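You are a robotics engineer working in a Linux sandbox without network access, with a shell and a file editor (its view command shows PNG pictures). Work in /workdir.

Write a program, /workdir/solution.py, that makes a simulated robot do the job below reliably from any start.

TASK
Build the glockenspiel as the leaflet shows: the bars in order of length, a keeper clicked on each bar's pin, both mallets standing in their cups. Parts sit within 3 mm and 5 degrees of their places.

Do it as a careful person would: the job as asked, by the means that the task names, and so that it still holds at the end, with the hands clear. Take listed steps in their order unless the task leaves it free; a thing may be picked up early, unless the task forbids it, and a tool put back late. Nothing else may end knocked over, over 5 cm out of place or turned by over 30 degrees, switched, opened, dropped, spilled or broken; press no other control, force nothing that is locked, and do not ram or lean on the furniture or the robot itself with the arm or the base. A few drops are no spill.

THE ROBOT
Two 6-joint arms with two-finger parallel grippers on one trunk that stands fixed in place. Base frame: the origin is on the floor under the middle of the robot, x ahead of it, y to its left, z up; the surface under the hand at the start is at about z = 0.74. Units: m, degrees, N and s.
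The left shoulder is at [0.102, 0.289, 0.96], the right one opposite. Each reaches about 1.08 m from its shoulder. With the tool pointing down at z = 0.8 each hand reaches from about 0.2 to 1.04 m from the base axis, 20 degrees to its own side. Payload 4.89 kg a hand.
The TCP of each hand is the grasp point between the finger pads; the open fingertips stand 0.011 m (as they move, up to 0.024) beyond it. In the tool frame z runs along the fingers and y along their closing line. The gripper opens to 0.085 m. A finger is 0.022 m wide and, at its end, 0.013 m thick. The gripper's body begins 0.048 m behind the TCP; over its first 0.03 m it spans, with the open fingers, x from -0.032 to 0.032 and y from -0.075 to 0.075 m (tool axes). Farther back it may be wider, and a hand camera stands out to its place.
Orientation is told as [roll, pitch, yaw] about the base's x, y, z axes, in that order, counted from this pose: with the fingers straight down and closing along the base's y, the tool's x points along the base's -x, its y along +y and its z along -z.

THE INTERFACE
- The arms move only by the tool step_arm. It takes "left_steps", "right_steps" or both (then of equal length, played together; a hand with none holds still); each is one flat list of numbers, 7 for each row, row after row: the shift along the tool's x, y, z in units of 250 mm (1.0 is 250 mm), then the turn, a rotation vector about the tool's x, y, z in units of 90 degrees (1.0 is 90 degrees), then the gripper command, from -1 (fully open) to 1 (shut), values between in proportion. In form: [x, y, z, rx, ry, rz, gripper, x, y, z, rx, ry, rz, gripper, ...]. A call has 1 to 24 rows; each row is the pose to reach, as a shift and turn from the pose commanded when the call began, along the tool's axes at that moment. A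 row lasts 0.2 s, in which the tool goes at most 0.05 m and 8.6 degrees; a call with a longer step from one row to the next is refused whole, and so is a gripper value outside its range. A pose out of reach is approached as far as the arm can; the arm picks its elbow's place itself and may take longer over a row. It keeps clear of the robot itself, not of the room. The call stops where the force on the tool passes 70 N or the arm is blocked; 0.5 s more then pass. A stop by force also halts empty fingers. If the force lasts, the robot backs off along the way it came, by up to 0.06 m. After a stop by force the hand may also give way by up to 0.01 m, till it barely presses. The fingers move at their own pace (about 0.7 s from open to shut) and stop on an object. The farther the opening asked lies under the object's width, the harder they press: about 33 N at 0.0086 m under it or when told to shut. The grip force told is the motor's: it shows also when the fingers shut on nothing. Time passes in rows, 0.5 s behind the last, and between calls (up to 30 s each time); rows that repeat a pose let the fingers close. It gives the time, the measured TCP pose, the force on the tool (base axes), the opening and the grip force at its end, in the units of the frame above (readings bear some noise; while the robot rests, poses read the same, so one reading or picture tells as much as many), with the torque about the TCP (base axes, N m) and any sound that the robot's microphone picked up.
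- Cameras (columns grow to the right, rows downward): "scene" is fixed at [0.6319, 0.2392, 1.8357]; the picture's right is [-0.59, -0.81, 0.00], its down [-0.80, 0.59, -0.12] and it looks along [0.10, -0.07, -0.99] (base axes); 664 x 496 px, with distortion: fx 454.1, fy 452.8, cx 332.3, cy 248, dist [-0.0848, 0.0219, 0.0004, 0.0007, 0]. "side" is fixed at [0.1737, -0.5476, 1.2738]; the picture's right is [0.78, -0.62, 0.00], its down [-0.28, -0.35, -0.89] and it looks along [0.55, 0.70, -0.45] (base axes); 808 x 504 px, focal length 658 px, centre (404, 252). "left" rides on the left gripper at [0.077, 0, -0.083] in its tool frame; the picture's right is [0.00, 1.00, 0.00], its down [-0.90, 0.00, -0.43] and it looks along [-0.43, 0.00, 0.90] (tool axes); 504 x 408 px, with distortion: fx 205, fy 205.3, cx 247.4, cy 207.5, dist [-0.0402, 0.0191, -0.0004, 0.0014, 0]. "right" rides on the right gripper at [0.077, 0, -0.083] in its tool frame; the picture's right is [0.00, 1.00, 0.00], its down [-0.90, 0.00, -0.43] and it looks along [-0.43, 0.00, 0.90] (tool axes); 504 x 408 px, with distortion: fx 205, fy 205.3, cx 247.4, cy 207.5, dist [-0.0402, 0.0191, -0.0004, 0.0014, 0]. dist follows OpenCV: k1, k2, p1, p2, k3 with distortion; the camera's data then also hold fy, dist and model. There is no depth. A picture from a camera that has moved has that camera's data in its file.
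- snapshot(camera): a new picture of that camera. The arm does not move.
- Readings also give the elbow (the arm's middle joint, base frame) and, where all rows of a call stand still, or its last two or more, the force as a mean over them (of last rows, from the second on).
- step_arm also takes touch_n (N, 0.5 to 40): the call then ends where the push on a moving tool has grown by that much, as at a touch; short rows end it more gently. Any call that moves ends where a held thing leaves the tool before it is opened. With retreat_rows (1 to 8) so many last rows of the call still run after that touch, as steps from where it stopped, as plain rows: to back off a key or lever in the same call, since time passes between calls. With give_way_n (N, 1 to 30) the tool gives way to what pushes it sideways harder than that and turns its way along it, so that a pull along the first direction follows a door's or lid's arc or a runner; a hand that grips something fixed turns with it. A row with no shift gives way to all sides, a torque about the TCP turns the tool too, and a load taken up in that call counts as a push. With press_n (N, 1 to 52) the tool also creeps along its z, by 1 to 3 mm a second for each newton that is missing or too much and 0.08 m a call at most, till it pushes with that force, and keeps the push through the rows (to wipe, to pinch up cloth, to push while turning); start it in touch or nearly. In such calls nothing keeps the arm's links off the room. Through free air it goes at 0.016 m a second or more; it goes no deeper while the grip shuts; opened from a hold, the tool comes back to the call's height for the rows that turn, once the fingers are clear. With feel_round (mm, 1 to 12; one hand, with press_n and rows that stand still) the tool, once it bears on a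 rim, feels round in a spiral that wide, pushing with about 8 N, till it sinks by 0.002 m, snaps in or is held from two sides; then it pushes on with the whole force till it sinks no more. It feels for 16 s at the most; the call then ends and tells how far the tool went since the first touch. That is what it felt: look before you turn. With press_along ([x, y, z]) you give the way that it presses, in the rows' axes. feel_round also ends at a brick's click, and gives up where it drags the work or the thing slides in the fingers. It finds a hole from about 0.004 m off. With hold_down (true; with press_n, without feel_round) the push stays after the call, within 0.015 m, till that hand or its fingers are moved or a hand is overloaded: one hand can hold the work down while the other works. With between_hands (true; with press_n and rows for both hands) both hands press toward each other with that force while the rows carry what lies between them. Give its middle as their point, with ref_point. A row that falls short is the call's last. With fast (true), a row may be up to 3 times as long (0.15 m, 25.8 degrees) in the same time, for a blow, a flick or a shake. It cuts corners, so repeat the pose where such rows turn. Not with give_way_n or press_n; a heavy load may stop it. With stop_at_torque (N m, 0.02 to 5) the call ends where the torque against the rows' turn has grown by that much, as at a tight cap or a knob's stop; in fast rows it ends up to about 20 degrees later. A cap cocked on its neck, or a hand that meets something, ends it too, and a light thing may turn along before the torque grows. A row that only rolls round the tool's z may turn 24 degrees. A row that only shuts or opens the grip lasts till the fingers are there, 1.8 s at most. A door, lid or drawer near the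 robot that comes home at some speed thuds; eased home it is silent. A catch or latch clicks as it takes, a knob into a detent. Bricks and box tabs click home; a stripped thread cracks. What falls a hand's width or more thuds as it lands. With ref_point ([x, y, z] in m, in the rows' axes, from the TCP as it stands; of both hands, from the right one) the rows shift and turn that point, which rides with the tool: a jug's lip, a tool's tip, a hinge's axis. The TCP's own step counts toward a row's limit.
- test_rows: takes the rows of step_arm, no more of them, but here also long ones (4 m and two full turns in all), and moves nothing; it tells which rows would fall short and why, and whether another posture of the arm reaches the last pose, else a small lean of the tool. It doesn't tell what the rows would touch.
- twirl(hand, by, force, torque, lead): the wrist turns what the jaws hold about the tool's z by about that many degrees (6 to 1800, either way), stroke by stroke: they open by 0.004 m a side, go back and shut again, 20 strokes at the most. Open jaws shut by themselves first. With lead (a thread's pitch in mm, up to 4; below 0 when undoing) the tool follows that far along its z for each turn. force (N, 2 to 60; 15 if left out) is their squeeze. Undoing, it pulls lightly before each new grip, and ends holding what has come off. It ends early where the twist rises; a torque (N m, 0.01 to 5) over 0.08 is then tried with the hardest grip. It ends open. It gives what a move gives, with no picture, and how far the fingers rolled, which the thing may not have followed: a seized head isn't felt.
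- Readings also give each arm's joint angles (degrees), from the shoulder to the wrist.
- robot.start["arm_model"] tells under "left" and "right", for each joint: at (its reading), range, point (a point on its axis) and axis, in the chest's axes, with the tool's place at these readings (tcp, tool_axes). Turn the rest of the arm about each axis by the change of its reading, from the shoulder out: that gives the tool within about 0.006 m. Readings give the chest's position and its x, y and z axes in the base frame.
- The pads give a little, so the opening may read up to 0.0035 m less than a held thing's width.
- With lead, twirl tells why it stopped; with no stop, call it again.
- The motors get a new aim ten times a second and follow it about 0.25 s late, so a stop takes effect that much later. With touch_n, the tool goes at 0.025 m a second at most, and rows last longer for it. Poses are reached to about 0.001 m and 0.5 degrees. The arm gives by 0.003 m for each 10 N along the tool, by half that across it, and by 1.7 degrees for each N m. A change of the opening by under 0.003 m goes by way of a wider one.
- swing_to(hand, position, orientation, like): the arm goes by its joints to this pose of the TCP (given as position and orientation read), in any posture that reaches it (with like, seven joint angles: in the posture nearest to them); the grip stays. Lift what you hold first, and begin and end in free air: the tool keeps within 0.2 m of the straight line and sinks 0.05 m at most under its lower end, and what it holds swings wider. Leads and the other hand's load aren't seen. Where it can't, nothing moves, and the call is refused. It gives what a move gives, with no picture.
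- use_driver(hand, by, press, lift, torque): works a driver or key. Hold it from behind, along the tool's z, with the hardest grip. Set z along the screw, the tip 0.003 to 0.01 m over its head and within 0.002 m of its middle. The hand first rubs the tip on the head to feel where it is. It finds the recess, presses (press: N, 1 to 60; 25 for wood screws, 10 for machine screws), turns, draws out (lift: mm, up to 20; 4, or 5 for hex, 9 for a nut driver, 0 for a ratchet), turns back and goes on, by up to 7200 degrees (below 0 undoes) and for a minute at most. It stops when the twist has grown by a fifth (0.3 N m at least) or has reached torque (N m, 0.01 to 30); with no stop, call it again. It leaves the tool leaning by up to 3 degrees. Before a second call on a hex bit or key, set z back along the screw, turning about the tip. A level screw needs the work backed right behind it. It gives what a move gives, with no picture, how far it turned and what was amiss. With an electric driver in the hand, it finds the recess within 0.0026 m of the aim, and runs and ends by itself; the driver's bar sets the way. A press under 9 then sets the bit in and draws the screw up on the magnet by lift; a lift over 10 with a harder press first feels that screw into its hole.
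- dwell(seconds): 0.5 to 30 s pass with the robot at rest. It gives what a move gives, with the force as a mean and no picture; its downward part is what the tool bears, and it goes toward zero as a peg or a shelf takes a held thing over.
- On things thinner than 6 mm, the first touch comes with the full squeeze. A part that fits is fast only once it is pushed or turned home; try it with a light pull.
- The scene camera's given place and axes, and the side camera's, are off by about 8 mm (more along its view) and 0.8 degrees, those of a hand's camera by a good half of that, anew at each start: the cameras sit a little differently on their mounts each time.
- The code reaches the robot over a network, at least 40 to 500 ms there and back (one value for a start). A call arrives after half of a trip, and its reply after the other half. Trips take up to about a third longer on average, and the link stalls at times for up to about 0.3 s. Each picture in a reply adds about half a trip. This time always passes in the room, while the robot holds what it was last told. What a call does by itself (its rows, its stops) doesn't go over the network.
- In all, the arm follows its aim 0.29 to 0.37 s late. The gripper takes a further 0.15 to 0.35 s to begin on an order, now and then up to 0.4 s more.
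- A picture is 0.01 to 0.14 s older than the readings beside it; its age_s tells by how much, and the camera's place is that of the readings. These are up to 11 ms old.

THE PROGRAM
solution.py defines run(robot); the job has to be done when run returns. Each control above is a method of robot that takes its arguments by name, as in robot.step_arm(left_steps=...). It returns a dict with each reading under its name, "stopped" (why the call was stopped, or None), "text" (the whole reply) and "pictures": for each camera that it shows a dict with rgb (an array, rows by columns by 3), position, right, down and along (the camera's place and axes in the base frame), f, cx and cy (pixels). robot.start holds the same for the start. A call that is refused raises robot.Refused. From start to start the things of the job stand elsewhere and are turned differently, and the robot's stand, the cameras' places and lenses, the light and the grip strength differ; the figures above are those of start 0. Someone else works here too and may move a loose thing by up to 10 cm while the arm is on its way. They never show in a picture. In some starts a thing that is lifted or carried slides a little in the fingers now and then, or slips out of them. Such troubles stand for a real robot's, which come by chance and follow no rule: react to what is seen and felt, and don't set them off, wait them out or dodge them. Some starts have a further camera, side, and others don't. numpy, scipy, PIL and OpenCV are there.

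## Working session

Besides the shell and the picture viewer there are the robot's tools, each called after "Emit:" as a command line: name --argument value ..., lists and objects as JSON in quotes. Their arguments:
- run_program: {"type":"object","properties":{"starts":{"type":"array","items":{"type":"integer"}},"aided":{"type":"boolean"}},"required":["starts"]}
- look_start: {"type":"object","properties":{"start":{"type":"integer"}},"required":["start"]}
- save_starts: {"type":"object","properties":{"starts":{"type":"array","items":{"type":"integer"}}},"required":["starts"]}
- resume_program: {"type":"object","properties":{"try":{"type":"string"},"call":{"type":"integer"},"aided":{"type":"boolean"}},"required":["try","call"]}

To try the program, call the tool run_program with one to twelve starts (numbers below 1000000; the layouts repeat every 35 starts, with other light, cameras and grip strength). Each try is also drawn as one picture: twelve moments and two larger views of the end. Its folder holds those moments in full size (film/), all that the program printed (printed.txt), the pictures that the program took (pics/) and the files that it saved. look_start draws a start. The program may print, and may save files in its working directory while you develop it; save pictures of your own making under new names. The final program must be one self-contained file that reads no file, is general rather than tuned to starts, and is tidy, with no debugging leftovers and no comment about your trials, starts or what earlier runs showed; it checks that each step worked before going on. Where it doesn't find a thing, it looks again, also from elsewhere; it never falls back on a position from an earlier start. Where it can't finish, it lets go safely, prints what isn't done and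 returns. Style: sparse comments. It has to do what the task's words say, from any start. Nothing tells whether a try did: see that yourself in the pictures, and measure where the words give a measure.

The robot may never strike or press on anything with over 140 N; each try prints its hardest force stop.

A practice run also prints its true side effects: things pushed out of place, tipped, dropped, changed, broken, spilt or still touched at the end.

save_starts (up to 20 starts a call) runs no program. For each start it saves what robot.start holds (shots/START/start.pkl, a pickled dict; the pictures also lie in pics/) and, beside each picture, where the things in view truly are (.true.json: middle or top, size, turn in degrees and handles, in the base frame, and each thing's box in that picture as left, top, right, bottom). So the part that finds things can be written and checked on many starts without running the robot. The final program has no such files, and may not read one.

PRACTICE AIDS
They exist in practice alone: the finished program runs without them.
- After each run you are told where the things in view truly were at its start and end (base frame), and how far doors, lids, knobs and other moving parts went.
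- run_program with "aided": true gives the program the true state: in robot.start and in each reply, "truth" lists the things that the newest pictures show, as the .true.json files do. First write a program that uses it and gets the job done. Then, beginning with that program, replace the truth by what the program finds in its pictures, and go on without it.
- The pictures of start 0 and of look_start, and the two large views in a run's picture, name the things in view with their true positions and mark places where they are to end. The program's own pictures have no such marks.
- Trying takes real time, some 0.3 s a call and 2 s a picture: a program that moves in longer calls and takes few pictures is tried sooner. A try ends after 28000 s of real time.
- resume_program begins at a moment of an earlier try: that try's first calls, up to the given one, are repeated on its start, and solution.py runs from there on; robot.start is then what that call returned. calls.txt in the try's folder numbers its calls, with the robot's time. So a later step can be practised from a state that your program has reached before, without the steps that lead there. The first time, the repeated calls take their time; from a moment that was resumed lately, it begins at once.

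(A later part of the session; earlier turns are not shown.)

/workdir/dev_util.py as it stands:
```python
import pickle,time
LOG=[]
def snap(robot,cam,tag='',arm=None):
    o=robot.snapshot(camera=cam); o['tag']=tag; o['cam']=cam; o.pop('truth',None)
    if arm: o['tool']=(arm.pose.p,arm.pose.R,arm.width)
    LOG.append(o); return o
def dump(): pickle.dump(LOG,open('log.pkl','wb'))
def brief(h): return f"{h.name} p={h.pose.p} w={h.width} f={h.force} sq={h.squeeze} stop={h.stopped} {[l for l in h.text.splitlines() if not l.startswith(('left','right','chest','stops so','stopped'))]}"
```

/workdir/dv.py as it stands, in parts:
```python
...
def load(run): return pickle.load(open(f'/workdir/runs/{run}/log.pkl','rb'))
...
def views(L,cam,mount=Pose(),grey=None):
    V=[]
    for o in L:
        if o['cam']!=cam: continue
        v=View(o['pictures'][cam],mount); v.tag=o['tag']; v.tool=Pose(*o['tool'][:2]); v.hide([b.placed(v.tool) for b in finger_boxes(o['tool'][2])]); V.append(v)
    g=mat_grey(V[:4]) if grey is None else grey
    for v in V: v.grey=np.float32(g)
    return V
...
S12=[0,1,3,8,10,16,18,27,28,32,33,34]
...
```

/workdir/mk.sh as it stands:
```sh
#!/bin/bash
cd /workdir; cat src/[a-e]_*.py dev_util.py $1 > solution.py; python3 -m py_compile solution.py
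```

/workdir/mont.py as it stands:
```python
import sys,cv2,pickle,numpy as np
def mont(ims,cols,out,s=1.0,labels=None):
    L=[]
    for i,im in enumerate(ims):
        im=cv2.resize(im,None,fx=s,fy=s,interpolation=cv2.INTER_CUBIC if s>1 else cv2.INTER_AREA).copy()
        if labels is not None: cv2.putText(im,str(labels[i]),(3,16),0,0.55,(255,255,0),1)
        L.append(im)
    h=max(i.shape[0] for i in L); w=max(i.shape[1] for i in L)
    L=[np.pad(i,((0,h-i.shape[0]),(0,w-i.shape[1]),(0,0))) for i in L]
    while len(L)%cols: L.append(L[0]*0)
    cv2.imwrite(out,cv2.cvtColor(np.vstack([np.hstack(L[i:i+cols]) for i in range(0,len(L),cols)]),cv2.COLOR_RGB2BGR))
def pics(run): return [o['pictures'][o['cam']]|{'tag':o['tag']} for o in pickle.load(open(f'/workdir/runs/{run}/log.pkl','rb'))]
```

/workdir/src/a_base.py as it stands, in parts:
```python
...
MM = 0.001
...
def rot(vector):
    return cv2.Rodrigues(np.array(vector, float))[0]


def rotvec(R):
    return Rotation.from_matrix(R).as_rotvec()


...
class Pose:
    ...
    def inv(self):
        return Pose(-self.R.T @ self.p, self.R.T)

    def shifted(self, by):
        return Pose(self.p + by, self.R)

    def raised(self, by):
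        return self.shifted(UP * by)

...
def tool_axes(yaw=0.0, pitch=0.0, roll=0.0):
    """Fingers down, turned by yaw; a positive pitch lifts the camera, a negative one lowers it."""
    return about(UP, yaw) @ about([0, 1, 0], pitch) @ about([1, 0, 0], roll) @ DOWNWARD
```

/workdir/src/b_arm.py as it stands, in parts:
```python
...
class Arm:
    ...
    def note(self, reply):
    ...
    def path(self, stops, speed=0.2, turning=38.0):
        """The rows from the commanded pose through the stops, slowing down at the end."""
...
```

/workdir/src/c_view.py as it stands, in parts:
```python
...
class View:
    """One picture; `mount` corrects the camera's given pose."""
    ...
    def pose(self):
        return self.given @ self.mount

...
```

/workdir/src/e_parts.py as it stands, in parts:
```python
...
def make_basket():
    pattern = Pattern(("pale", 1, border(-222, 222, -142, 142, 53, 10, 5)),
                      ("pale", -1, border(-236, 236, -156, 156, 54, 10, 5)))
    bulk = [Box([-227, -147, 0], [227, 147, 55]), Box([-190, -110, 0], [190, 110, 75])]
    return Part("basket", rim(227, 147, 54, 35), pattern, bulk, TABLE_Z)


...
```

View /workdir/my/a.png

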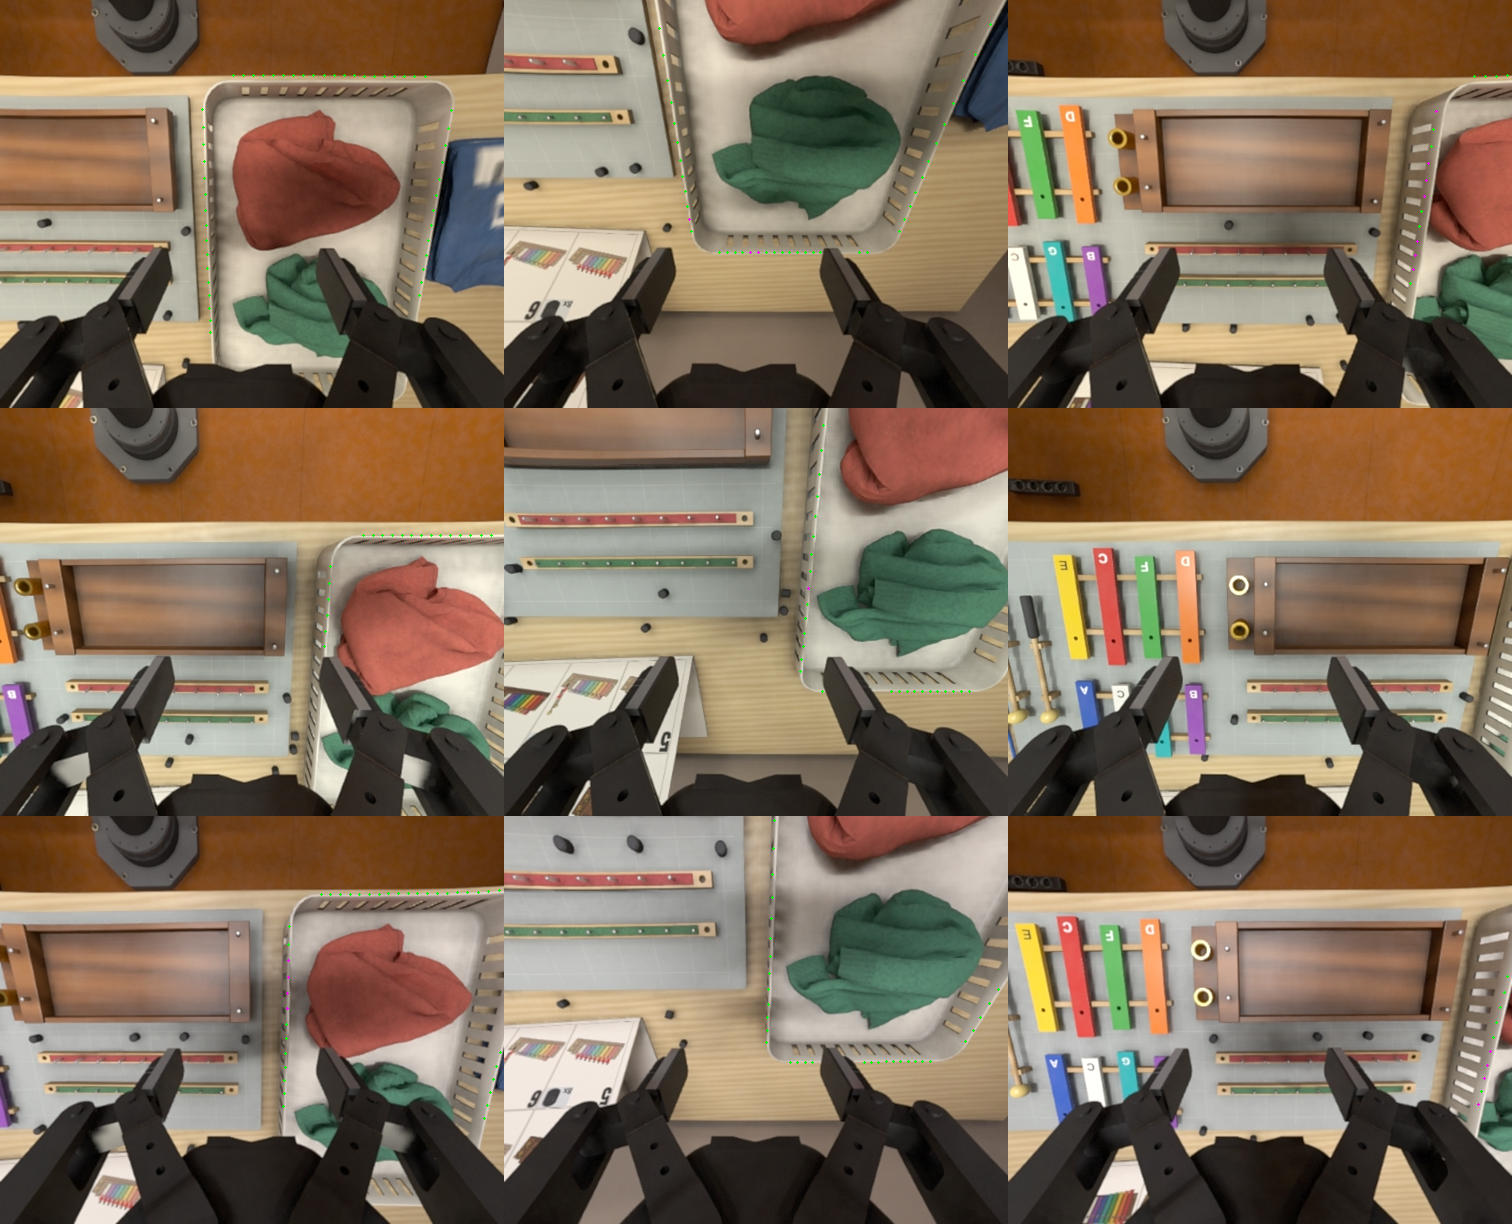

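```bash
cd /workdir; sed -i 's/rim(227, 147, 54, 35)/rim(226, 146.5, 56, 35)/; s/Box(\[-227, -147, 0\], \[227, 147, 55\])/Box([-227, -147, 0], [227, 147, 57])/' src/e_parts.py; cut -c1-260 runs/010_start17/printed.txt | tail -62; python3 - <<'EOF'
from dv import *
for s in (0,1):
  for cam in ('left','right'):
    V=views(load(f'011_start{s}'),cam)
    X=np.array([np.r_[(e:=v.tool.inv()@v.given).p*1e3,np.degrees(rotvec(e.R))] for v in V]); print(X.mean(0),X.std(0))
o=load('011_start0')[0]; print(o.keys(), {k:v for k,v in o['pictures']['right'].items() if k!='rgb'})
EOF
```

```text
grip [780.2 174.1 779.1] w=0.0162 f=[ 0.4 -0.3 -0.3] sq=26.7 stop= []
held [695.2 189.8 798.7] yaw -3.20 rv [ 0.09 -0.2  -3.2 ] share 0.83 84 [0.14 0.   0.   0.   0.   1.75]
rel [ 0.2 -0.5 27.1] yaw -90.00 rv [ 127.28 -127.28   -0.22]
frame [655.4 189.  752. ] yaw 0.05 rv [0.   0.   0.05] share 0.79 64 [0.18 0.   0.   0.   0.   2.18]
  to True err [-0.   0.3  0.2] [695.  189.6 821.3] w=0.0162 f=[ 0.2  0.1 -0.1] sq=26.8 stop= []
   off [ 0.   0.4 12.2] yaw -0.24 rv [ 0.1  -0.1  -0.24]
  to True err [-0.6 -0.4  1.9] [694.4 188.9 809. ] w=0.0162 f=[1.9 0.  1.5] sq=26.9 stop= []
   off [-0.5 -0.4 -0.1] yaw -0.14 rv [-0.   -0.2  -0.14]
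seated [695.3 188.7 782. ] yaw -3.45 rv [ 0.    0.   -3.45] share 0.82 201 [0.11 0.16 0.   0.   0.   1.13]
  off [-0.2 -0.4  0. ] yaw -0.09 rv [ 0.    0.   -0.09]
frame [655.7 188.8 752. ] yaw 0.00 rv [0. 0. 0.] share 0.94 313 [0.1  0.11 0.   0.   0.   0.75]
pre [829.8 193.8 752. ] yaw -6.39 rv [ 0.    0.   -6.39] share 0.82 86 [0.13 0.   0.   0.   0.   1.88]
  to True err [-1.2  0.3 -0.3] [828.6 194.1 778.7] w=0.0259 f=[-0.1 -0.1  0.4] sq=0.0 stop= []
grip [828.6 194.2 778.8] w=0.016 f=[-0.6  0.1 -0.3] sq=27.0 stop= []
held [614.8 188.6 800.5] yaw 3.36 rv [0.3  0.11 3.36] share 0.79 57 [0.21 0.   0.   0.   0.   2.77]
rel [ 0.2 -0.8 26.8] yaw -90.06 rv [-127.01  127.15    0.  ]
frame [655.7 188.8 752. ] yaw -0.03 rv [ 0.    0.   -0.03] share 0.91 67 [0.17 0.   0.   0.   0.   1.98]
  to True err [-0.4 -0.7  0.7] [614.5 188.4 821.5] w=0.016 f=[ 0.7 -0.8 -0.6] sq=26.5 stop= []
   off [-0.3 -0.6 12.7] yaw -0.02 rv [-0.   -0.2  -0.02]
  to False err [0.8 0.6 2.3] [615.7 189.7 809.1] w=0.016 f=[-0.7 -0.2  0.3] sq=26.7 stop=stopped in row 11 (left hand): the force on the tool changed by as muc []
   off [1.  0.6 0.3] yaw -0.02 rv [-0.   -0.2  -0.02]
seated [616.5 189.1 782. ] yaw 3.41 rv [0.   0.   3.41] share 0.85 190 [0.09 0.18 0.   0.   0.   0.87]
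  off [0.9 0.2 0. ] yaw 0.03 rv [0.   0.   0.03]
frame [655.8 188.7 752. ] yaw 0.02 rv [0.   0.   0.02] share 0.90 321 [0.1  0.12 0.   0.   0.   0.74]
bar [ 660.4 -180.1  767. ] yaw -0.11 rv [ 0.    0.   -0.11] share 0.88 61 [0.29 0.13 0.   0.   0.   2.87]
  to True err [-0.2 -0.3 -0.3] [ 660.2 -180.4  785.8] w=0.036 f=[-0.6 -0.5  0.2] sq=0.0 stop= []
grip [ 660.2 -180.5  785.9] w=0.026 f=[ 0.  -0.8  0.1] sq=26.9 stop= []
True [654.7 304.2 841.4] w=0.026 f=[-0.4  0.3 -0.4] sq=27.3 stop= []
held [655.7 303.7 822.5] yaw -0.34 rv [ 0.1   0.   -0.34] share 0.91 30 [0.17 0.31 0.   0.   0.   5.48]
rel [-1.  -0.6 18.9] yaw -179.66 rv [ -0.54 179.9    0.16]
  to True err [0.2 1.1 0.1] [654.5 305.8 837.5] w=0.026 f=[-0.2 -1.1 -0.5] sq=26.4 stop= []
  to False err [ 0.5 -0.3  2.1] [654.8 304.4 820.5] w=0.026 f=[0.7 0.1 0.9] sq=26.8 stop=stopped in row 14 (left hand): the force on the tool changed by as muc []
seated [655.6 304.  801.5] yaw 0.35 rv [0.   0.   0.35] share 0.89 70 [0.26 0.14 0.   0.   0.   2.94]
  off [ 0.3 -0.2  0. ] yaw 0.32 rv [0.   0.   0.32]
bar [660.4 -66.  767. ] yaw -0.09 rv [ 0.    0.   -0.09] share 0.93 66 [0.21 0.13 0.   0.   0.   2.87]
  to True err [-1.3 -0.6  1. ] [659.1 -66.6 787.1] w=0.0365 f=[-0.3 -1.1  0.7] sq=0.0 stop= []
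grip [659.  -66.7 787.3] w=0.026 f=[-0.2  1.   1.3] sq=26.9 stop= []
True [653.  272.1 845.5] w=0.026 f=[ 0.1  0.  -1.1] sq=26.5 stop= []
held [654.2 270.8 825.2] yaw -0.68 rv [-0.    0.   -0.68] share 0.91 32 [0.17 0.25 0.   0.   0.   5.2 ]
rel [-1.2 -1.3 20.3] yaw -179.82 rv [   0.29 -179.8    -0.16]
  to True err [ 0.7  0.4 -0.1] [654.7 272.8 838.7] w=0.026 f=[-0.2 -1.  -0.3] sq=27.1 stop= []
  to True err [-0.1 -0.5  0.4] [653.9 271.9 828.2] w=0.026 f=[-0.2 -0.5 -0.8] sq=26.7 stop= []
seated [655.6 271.1 801.5] yaw 0.19 rv [0.   0.   0.19] share 0.89 72 [0.32 0.13 0.   0.   0.   2.9 ]
  off [ 0.3 -0.1  0. ] yaw 0.17 rv [0.   0.   0.17]
blob [  57   49   54   62 2603] 114.510414 31.06914
[0.7441 0.0579 0.76  ]
  to True err [-0.7  0.6 -0.3] [743.4  58.5 779.3] w=0.0299 f=[0.4 1.3 0.1] sq=0.0 stop= []
[742.7  57.6 779.3] w=0.0128 f=[0. 0. 0.] sq=27.3 stop= []
  to True err [ 1.2 -0.3 -0.4] [700.  270.9 839.9] w=0.0128 f=[-0.6  0.4 -0.1] sq=27.0 stop= []
  to False err [0.3 0.4 4.1] [699.1 271.6 830.4] w=0.0128 f=[ 0.8 -0.1  0.7] sq=26.6 stop=stopped in row 13 (left hand): the force on the tool changed by as muc ['heard: snap']
[ 0.   0.4 -7.9] [698.8 271.6 830.4] w=0.0128 f=[2.5 1.1 2.9] sq=26.6 stop= []
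[ 0.1  0.5 -7.9] [698.9 271.7 830.4] w=0.0128 f=[ 1.  -0.8  4.1] sq=26.7 stop= []
[ 0.   0.4 -7.9] [698.8 271.6 830.4] w=0.0128 f=[2.7 1.1 6.1] sq=27.2 stop= []
[ 0.2  0.4 -7.9] [699.  271.6 830.4] w=0.0128 f=[-1.2  0.9  8.9] sq=26.9 stop= []
[ 0.1  0.4 -7.9] [698.9 271.6 830.4] w=0.0128 f=[ 1.4  1.6 10.1] sq=26.6 stop= []
[ 0.1  0.5 -7.9] [698.9 271.7 830.4] w=0.0128 f=[-0.5 -0.8 11.8] sq=26.7 stop= []
[ 0.1  0.5 -8. ] [698.9 271.7 830.3] w=0.0128 f=[-1.3 -0.9 15.1] sq=27.0 stop= []
[ 0.2  0.3 -8.3] [699.  271.5 830. ] w=0.0128 f=[-2.9  1.6 16.9] sq=26.6 stop= []
[ 0.6  0.2 -9.6] [699.4 271.4 828.7] w=0.0128 f=[-2.9  2.8 17.5] sq=26.8 stop= []
[ 0.6  0.1 -9.8] [699.4 271.3 828.5] w=0.0128 f=[-1.7  5.2 16.6] sq=26.9 stop= []
[  0.6   0.3 -11.5] [699.4 271.5 826.8] w=0.0128 f=[-1.2  5.3 16.8] sq=26.4 stop= []
[  0.9   0.  -12. ] [699.7 271.2 826.3] w=0.0128 f=[-3.1  2.5 17.9] sq=26.5 stop= []
[ 76.1885   0.1265 -82.9296 -19.9548 -19.9711  88.4119] [0.4025 0.4882 0.3547 0.0536 0.0148 0.0507]
[ 76.3814  -0.0866 -83.6889 -19.9598 -19.9817  88.4091] [0.4756 0.5804 0.1759 0.0614 0.0433 0.045 ]
[ 76.5279  -0.7724 -82.8056 -19.988  -19.9558  88.3887] [0.5162 0.5504 0.1867 0.0335 0.044  0.029 ]
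[ 76.7323  -0.6434 -83.8348 -19.9947 -19.9608  88.3957] [0.6686 0.3717 0.2464 0.0449 0.0549 0.0364]
dict_keys(['stopped', 'text', 'taken', 'pictures', 'tag', 'cam', 'tool']) {'position': array([ 0.6672, -0.0503,  1.0494]), 'right': array([0.0001, 1.    , 0.0004]), 'down': array([ 0.9826, -0.0001,  0.186 ]), 'along': array([ 0.186 ,  0.0003, -0.9826]), 'f': 205.0, 'cx': 247.4, 'cy': 207.5, 'fy': 205.3, 'dist': array([-0.0402,  0.0191, -0.0004,  0.0014,  0.    ]), 'model': 'radial', 'age_s': 0.026}
```

```bash
cd /workdir; cat > e9.py <<'EOF'
np.set_printoptions(suppress=True,precision=2,linewidth=170)
def run(robot):
    L=Arm(robot,'left')
    def play(rows,**k):
        steps=[]
        for row in rows:
            c=L.aim.inv()@row; steps+=[*(c.p/0.25),*(rotvec(c.R)/(np.pi/2)),0.0]
        L.note(robot.step_arm(left_steps=[float(s) for s in steps],**k)); L.aim=rows[-1]
    def err(tag,G):
        print(tag,(L.pose.p-G.p)*1e3,np.degrees(rotvec(L.pose.R@G.R.T)),'aim',(L.aim.p-G.p)*1e3)
    for G in (Pose([0.70,0.27,0.88],tool_axes(90)),Pose([0.66,0.40,0.88],tool_axes(0,-10)),Pose([0.72,0.15,0.88],tool_axes(-60))):
        play(L.path([G])); err('arrive',G)
        L.note(robot.dwell(seconds=1)); err('dwell ',G)
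        play([L.aim]*2); err('still ',G)
        for k in range(2):
            play([L.aim.shifted(G.p-L.pose.p)]*2); err('fix   ',G)
        for k in range(3):
            G=G.raised(-0.004); play(L.path([L.aim.raised(-0.004)],0.008),touch_n=5); err('down  ',G)
        G=G.raised(-0.008); play(L.path([L.aim.raised(-0.008)],0.008)); err('plain ',G)
        L.note(robot.dwell(seconds=1)); err('dwell ',G)
EOF
./mk.sh e9.py
```

```text
(no output)
```

Emit:
run_program --starts '[17]' --aided true

```text
start 17: the program ran to its end; ended at 46 s after 30 calls; force stops 0; side effects: none; picture: runs/013_start17/film.png
truly, at the start (base frame, m): glockenspiel frame middle [0.655, 0.171, 0.772], turned -90.0 degrees; red felt rail middle [0.78, 0.175, 0.767], turned -90.0 degrees; green felt rail middle [0.829, 0.195, 0.762], turned -96.0 degrees; red note bar middle [0.66, -0.179, 0.764], turned -90.0 degrees; orange note bar middle [0.66, -0.065, 0.764], turned -90.0 degrees; yellow note bar middle [0.66, -0.236, 0.764], turned -90.0 degrees; green note bar middle [0.66, -0.122, 0.764], turned -90.0 degrees; teal note bar middle [0.838, -0.122, 0.764], turned -90.0 degrees; blue note bar middle [0.838, -0.236, 0.764], turned -90.0 degrees; purple note bar middle [0.838, -0.065, 0.764], turned -90.0 degrees; white note bar middle [0.838, -0.179, 0.764], turned -90.0 degrees; mallet middle [0.741, -0.297, 0.767], turned -90.0 degrees; mallet middle [0.741, -0.347, 0.767], turned -90.0 degrees; bar keeper middle [0.938, 0.376, 0.746], turned 36.0 degrees; bar keeper middle [0.922, 0.231, 0.746], turned -158.0 degrees; bar keeper middle [0.743, 0.058, 0.758], turned -29.0 degrees
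truly, at the end (base frame, m): glockenspiel frame middle [0.655, 0.171, 0.772], turned -90.0 degrees; red felt rail middle [0.78, 0.175, 0.767], turned -90.0 degrees; green felt rail middle [0.829, 0.195, 0.762], turned -96.0 degrees; red note bar middle [0.66, -0.179, 0.764], turned -90.0 degrees; orange note bar middle [0.66, -0.065, 0.764], turned -90.0 degrees; yellow note bar middle [0.66, -0.236, 0.764], turned -90.0 degrees; green note bar middle [0.66, -0.122, 0.764], turned -90.0 degrees; teal note bar middle [0.838, -0.122, 0.764], turned -90.0 degrees; blue note bar middle [0.838, -0.236, 0.764], turned -90.0 degrees; purple note bar middle [0.838, -0.065, 0.764], turned -90.0 degrees; white note bar middle [0.838, -0.179, 0.764], turned -90.0 degrees; mallet middle [0.741, -0.297, 0.767], turned -90.0 degrees; mallet middle [0.741, -0.347, 0.767], turned -90.0 degrees; bar keeper middle [0.938, 0.376, 0.746], turned 36.0 degrees; bar keeper middle [0.922, 0.231, 0.746], turned -158.0 degrees; bar keeper middle [0.743, 0.058, 0.758], turned -29.0 degrees
arrive [-0.6 -0.7 -0.2] [ 0.1 -0.  -0. ] aim [0. 0. 0.]
dwell  [-0.7 -0.7 -0.1] [ 0.1 -0.  -0.1] aim [0. 0. 0.]
still  [-0.7 -0.7 -0.1] [ 0.1 -0.  -0.1] aim [0. 0. 0.]
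fix    [0.4 0.9 0.1] [ 0.1 -0.  -0.1] aim [0.7 0.7 0.1]
fix    [-0.2  0.1  1.2] [ 0.1 -0.  -0.1] aim [ 0.3 -0.2  0. ]
down   [-0.4  0.  -0.1] [ 0.1 -0.  -0.1] aim [ 0.3 -0.2  0. ]
down   [ 0.  -0.3  0. ] [ 0.1 -0.  -0.1] aim [ 0.3 -0.2  0. ]
down   [ 0.  -0.1  0.5] [ 0.1 -0.  -0.1] aim [ 0.3 -0.2  0. ]
plain  [-0.1 -0.1  0.2] [ 0.1 -0.  -0.1] aim [ 0.3 -0.2  0. ]
dwell  [-0.1 -0.1  0.2] [ 0.1 -0.  -0.1] aim [ 0.3 -0.2  0. ]
arrive [ 0.6 -0.1 -0.2] [-0.2  -0.1   0.07] aim [0. 0. 0.]
dwell  [ 0.6 -0.2 -0.3] [-0.2  -0.1   0.07] aim [0. 0. 0.]
still  [ 0.6 -0.2 -0.3] [-0.2  -0.1   0.07] aim [0. 0. 0.]
fix    [-1.3  1.2 -0.3] [-0.2  -0.1   0.07] aim [-0.6  0.2  0.3]
fix    [ 0.  -0.9  0.8] [-0.2  -0.1   0.07] aim [ 0.7 -1.   0.6]
down   [-0.1 -1.   0.9] [-0.2  -0.1   0.07] aim [ 0.7 -1.   0.6]
down   [-0.3 -1.1  0.9] [-0.2  -0.1   0.07] aim [ 0.7 -1.   0.6]
down   [-0.3 -0.7  1.4] [-0.2  -0.1   0.07] aim [ 0.7 -1.   0.6]
plain  [-0.3  0.3  1.3] [-0.2  -0.1   0.07] aim [ 0.7 -1.   0.6]
dwell  [-0.3  0.2  1.4] [-0.2  -0.1   0.07] aim [ 0.7 -1.   0.6]
arrive [-0.5  0.5  1.2] [ 0.15 -0.26 -0.1 ] aim [0. 0. 0.]
dwell  [-0.4  0.8  1.3] [ 0.15 -0.26  0.  ] aim [0. 0. 0.]
still  [-0.4  0.8  1.3] [ 0.15 -0.26  0.  ] aim [0. 0. 0.]
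fix    [ 0.3  0.  -0.7] [ 0.15 -0.26  0.  ] aim [ 0.4 -0.8 -1.3]
fix    [-0.2 -0.7 -0.6] [ 0.15 -0.26  0.  ] aim [ 0.1 -0.8 -0.6]
down   [-0.8 -0.3  0.2] [ 0.15 -0.26  0.  ] aim [ 0.1 -0.8 -0.6]
down   [-0.3  0.4 -0.4] [ 0.15 -0.26  0.  ] aim [ 0.1 -0.8 -0.6]
down   [-1.1 -0.5  0.4] [ 0.15 -0.26  0.  ] aim [ 0.1 -0.8 -0.6]
plain  [-0.4 -1.2 -1.4] [ 0.15 -0.26  0.  ] aim [ 0.1 -0.8 -0.6]
dwell  [-0.4 -1.2 -1.2] [ 0.15 -0.26  0.  ] aim [ 0.1 -0.8 -0.6]
```

```bash
cd /workdir; cat > e9.py <<'EOF'
np.set_printoptions(suppress=True,precision=2,linewidth=170)
def run(robot):
    L=Arm(robot,'left')
    E=Pose(np.array([77,0,-83])*MM,rot(np.radians([-19.975,-19.975,88.40])))
    def play(rows,**k):
        steps=[]
        for row in rows:
            c=L.aim.inv()@row; steps+=[*(c.p/0.25),*(rotvec(c.R)/(np.pi/2)),0.0]
        L.note(robot.step_arm(left_steps=[float(s) for s in steps],**k)); L.aim=rows[-1]
    def err(tag,G):
        C=View(robot.snapshot(camera='left')['pictures']['left']).given@E.inv()
        print(tag,(L.pose.p-L.aim.p)*1e3,np.degrees(rotvec(L.pose.R@L.aim.R.T)),'cam',(C.p-L.aim.p)*1e3,np.degrees(rotvec(C.R@L.aim.R.T)),L.joints)
    for G in (Pose([0.70,0.27,0.88],tool_axes(90)),Pose([0.66,0.40,0.88],tool_axes(0,-10)),Pose([0.92,0.15,0.88],tool_axes(-60))):
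        play(L.path([G])); err('arrive',G)
        play([L.aim]*2); err('still ',G)
        for k in range(2):
            play([L.aim.shifted([0.0007,-0.0007,0])]*2); err('fix   ',G)
        for k in range(2):
            G=G.raised(-0.004); play(L.path([L.aim.raised(-0.004)],0.008),touch_n=5); err('down  ',G)
        G=G.raised(-0.008); play(L.path([L.aim.raised(-0.008)],0.008)); err('plain ',G)
EOF
./mk.sh e9.py
```

```text
(no output)
```

Emit:
run_program --starts '[17]' --aided true

```text
start 17: the program ran to its end; ended at 35 s after 42 calls; force stops 0; side effects: none; picture: runs/014_start17/film.png
truly, at the start (base frame, m): glockenspiel frame middle [0.655, 0.171, 0.772], turned -90.0 degrees; red felt rail middle [0.78, 0.175, 0.767], turned -90.0 degrees; green felt rail middle [0.829, 0.195, 0.762], turned -96.0 degrees; red note bar middle [0.66, -0.179, 0.764], turned -90.0 degrees; orange note bar middle [0.66, -0.065, 0.764], turned -90.0 degrees; yellow note bar middle [0.66, -0.236, 0.764], turned -90.0 degrees; green note bar middle [0.66, -0.122, 0.764], turned -90.0 degrees; teal note bar middle [0.838, -0.122, 0.764], turned -90.0 degrees; blue note bar middle [0.838, -0.236, 0.764], turned -90.0 degrees; purple note bar middle [0.838, -0.065, 0.764], turned -90.0 degrees; white note bar middle [0.838, -0.179, 0.764], turned -90.0 degrees; mallet middle [0.741, -0.297, 0.767], turned -90.0 degrees; mallet middle [0.741, -0.347, 0.767], turned -90.0 degrees; bar keeper middle [0.938, 0.376, 0.746], turned 36.0 degrees; bar keeper middle [0.922, 0.231, 0.746], turned -158.0 degrees; bar keeper middle [0.743, 0.058, 0.758], turned -29.0 degrees
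truly, at the end (base frame, m): glockenspiel frame middle [0.655, 0.171, 0.772], turned -90.0 degrees; red felt rail middle [0.78, 0.175, 0.767], turned -90.0 degrees; green felt rail middle [0.829, 0.195, 0.762], turned -96.0 degrees; red note bar middle [0.66, -0.179, 0.764], turned -90.0 degrees; orange note bar middle [0.66, -0.065, 0.764], turned -90.0 degrees; yellow note bar middle [0.66, -0.236, 0.764], turned -90.0 degrees; green note bar middle [0.66, -0.122, 0.764], turned -90.0 degrees; teal note bar middle [0.838, -0.122, 0.764], turned -90.0 degrees; blue note bar middle [0.838, -0.236, 0.764], turned -90.0 degrees; purple note bar middle [0.838, -0.065, 0.764], turned -90.0 degrees; white note bar middle [0.838, -0.179, 0.764], turned -90.0 degrees; mallet middle [0.741, -0.297, 0.767], turned -90.0 degrees; mallet middle [0.741, -0.347, 0.767], turned -90.0 degrees; bar keeper middle [0.938, 0.376, 0.746], turned 36.0 degrees; bar keeper middle [0.922, 0.231, 0.746], turned -158.0 degrees; bar keeper middle [0.743, 0.058, 0.758], turned -29.0 degrees
 92.3 121.9  90.1  91.5]
still  [-0.7 -0.7 -0.1] [ 0.1 -0.  -0.1] cam [-0.49 -0.05 -3.06] [ 0.11 -0.   -0.  ] [  1.5  29.7  92.3 121.9  90.1  91.5]
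fix    [-0.7 -0.5 -0.1] [ 0.1 -0.  -0.1] cam [ 0.21  0.16 -3.15] [ 0.11  0.01 -0.02] [  1.6  29.8  92.1 121.9  90.1  91.5]
fix    [-0.6 -0.5  1.2] [ 0.1 -0.  -0.1] cam [ 0.02  0.24 -2.07] [ 0.1   0.   -0.02] [  1.6  29.8  91.9 121.7  90.1  91.6]
down   [-0.7 -0.2 -0.4] [ 0.1 -0.  -0.1] cam [ 0.16  0.27 -3.44] [ 0.12  0.03 -0.  ] [  1.6  30.2  92.1 122.3  90.1  91.6]
down   [-0.6 -0.3  0.7] [ 0.1 -0.  -0.1] cam [ 0.31  0.25 -2.36] [ 0.1   0.   -0.01] [  1.6  30.4  92.3 122.7  90.1  91.6]
plain  [-1.3  0.2  0.3] [ 0.1 -0.  -0.1] cam [-0.49  0.97 -2.74] [ 0.12  0.02 -0.02] [  1.6  30.9  92.9 123.8  90.1  91.5]
arrive [-0.6 -0.7  0.2] [-0.2  -0.    0.07] cam [ 2.41 -1.56 -2.78] [-0.18 -0.06  0.1 ] [-11.8  20.2 110.8 140.9  87.8 -11.6]
still  [-0.5 -0.6  0.3] [-0.2  -0.    0.07] cam [ 2.31 -1.6  -2.78] [-0.17 -0.06  0.13] [-11.8  20.3 110.8 140.8  87.8 -11.6]
fix    [-0.3 -0.8  0.2] [-0.1  -0.    0.08] cam [ 2.21 -1.49 -3.18] [-0.17 -0.06  0.13] [-11.8  20.3 110.6 140.8  87.8 -11.5]
fix    [-1.  -0.1  0.2] [-0.2  -0.1   0.07] cam [ 1.41 -0.79 -3.17] [-0.17 -0.06  0.14] [-11.8  20.3 110.6 140.8  87.8 -11.5]
down   [-1.  -0.   0.1] [-0.1  -0.1   0.08] cam [ 1.6  -0.61 -2.79] [-0.17 -0.05  0.12] [-11.8  20.7 110.8 141.4  87.8 -11.5]
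down   [-1.3  0.1 -0.3] [-0.2  -0.    0.07] cam [ 1.56 -0.9  -2.94] [-0.17 -0.02  0.13] [-11.8  21.1 111.1 142.   87.8 -11.5]
plain  [-0.8 -1.2 -0.8] [-0.1  -0.1   0.08] cam [ 1.92 -1.99 -3.77] [-0.16 -0.06  0.13] [-11.6  22.  111.4 143.3  87.9 -11.3]
arrive [-1.4  0.8  1.5] [ 0.09  0.05 -0.  ] cam [ 0.21 -1.48 -1.68] [0.04 0.04 0.06] [  8.9  69.5  18.3  87.8  90.1 -51.1]
still  [-1.4  0.8  1.3] [ 0.09  0.05 -0.  ] cam [ 0.15 -1.38 -1.66] [0.03 0.04 0.09] [  8.9  69.5  18.3  87.8  90.1 -51.1]
fix    [-0.7  0.2  1.2] [ 0.09  0.05 -0.  ] cam [ 0.73 -1.98 -1.87] [0.03 0.05 0.09] [  8.9  70.4  16.5  86.9  90.1 -51. ]
fix    [-0.7  0.5  0.2] [ 0.09  0.05 -0.  ] cam [ 1.03 -1.77 -3.18] [0.04 0.05 0.08] [  9.   70.8  15.8  86.6  90.1 -51. ]
down   [-1.1 -0.4  0. ] [ 0.09  0.05 -0.  ] cam [ 0.62 -2.87 -3.08] [0.04 0.04 0.07] [  9.   70.6  17.   87.5  90.1 -51. ]
down   [-1.3 -0.4 -0.6] [0.09 0.05 0.  ] cam [ 0.21 -2.56 -3.89] [0.04 0.06 0.09] [  9.   70.5  17.9  88.3  90.1 -51. ]
plain  [-0.  -0.5  0.3] [0.09 0.05 0.  ] cam [ 1.54 -2.66 -2.98] [0.04 0.05 0.09] [  9.   70.9  18.1  88.9  90.1 -51. ]
```

```bash
cd /workdir; python3 - <<'EOF'
from dv import *
for s in S12:
  out=[]
  for cam in ('left','right'):
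    V=[(View(o['pictures'][cam]).given,Pose(*o['tool'][:2])) for o in load(f'011_start{s}') if o['cam']==cam]
    A=np.vstack([np.c_[np.eye(3),t.R] for g,t in V]); b=np.concatenate([g.p-t.p for g,t in V])
    x=np.linalg.lstsq(A,b,rcond=None)[0]; e=(A@x-b)*1e3
    out.append(f"w {(x[:3]*1e3).round(1)} t {(x[3:]*1e3).round(1)} res {e.reshape(-1,3).std(0).round(2)}")
  print(s,*out)
EOF
```

```text
0 w [ 1.  -0.  -0.2] t [ 76.9   0.1 -83.1] res [0.17 0.13 0.21] w [ 0.9 -0.   0.6] t [ 77.    0.  -83.1] res [0.18 0.18 0.15]
1 w [ 0.4 -1.  -0.1] t [ 76.9  -0.  -82.9] res [0.09 0.13 0.12] w [ 0.4 -1.   0.5] t [ 76.9   0.1 -83.3] res [0.13 0.12 0.13]
3 w [ 1.2  0.5 -0.3] t [ 76.8  -0.1 -83.3] res [0.07 0.15 0.36] w [0.9 0.4 0.9] t [ 76.8   0.1 -82.9] res [0.11 0.22 0.21]
8 w [ 1.4  0.6 -0.1] t [ 76.9  -0.  -82.8] res [0.2  0.12 0.2 ] w [1.2 0.4 0.6] t [ 77.   -0.  -83.6] res [0.05 0.15 0.23]
10 w [ 0.9  0.7 -0.1] t [ 76.9  -0.1 -82.8] res [0.19 0.16 0.23] w [0.7 0.6 0.7] t [ 76.9   0.  -83. ] res [0.12 0.17 0.13]
16 w [-1.2 -0.3 -0.2] t [ 76.8   0.1 -83.1] res [0.18 0.09 0.13] w [-1.  -0.1  1. ] t [ 76.8  -0.3 -82.8] res [0.13 0.08 0.17]
18 w [ 0.9  0.8 -0.5] t [ 76.8  -0.1 -83.2] res [0.16 0.19 0.21] w [0.8 0.4 0.2] t [ 76.9   0.1 -83.6] res [0.11 0.09 0.12]
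27 w [-0.9 -1.   0.2] t [ 78.5  -0.  -81.1] res [0.11 0.29 0.15] w [-0.9 -1.1  0.7] t [ 76.8   0.  -83.2] res [0.21 0.23 0.25]
28 w [-0.4  1.4 -0.4] t [ 77.    0.  -83.1] res [0.09 0.1  0.07] w [-0.3  1.1  0.9] t [ 76.7   0.1 -83.1] res [0.07 0.08 0.17]
32 w [-0.1  1.6 -0.1] t [ 77.   -0.2 -83. ] res [0.18 0.17 0.14] w [-0.1  1.3  0.4] t [ 77.   -0.1 -83.6] res [0.16 0.16 0.21]
33 w [ 0.5 -1.1  0.7] t [ 76.8   0.2 -82.2] res [0.16 0.2  0.17] w [ 0.3 -0.8  0.5] t [ 76.8  -0.1 -83.4] res [0.1  0.23 0.22]
34 w [-0.6 -1.2 -0.5] t [ 76.9  -0.  -83.3] res [0.13 0.1  0.16] w [-0.7 -1.1  0.2] t [ 76.6   0.1 -83.7] res [0.2  0.19 0.15]
```

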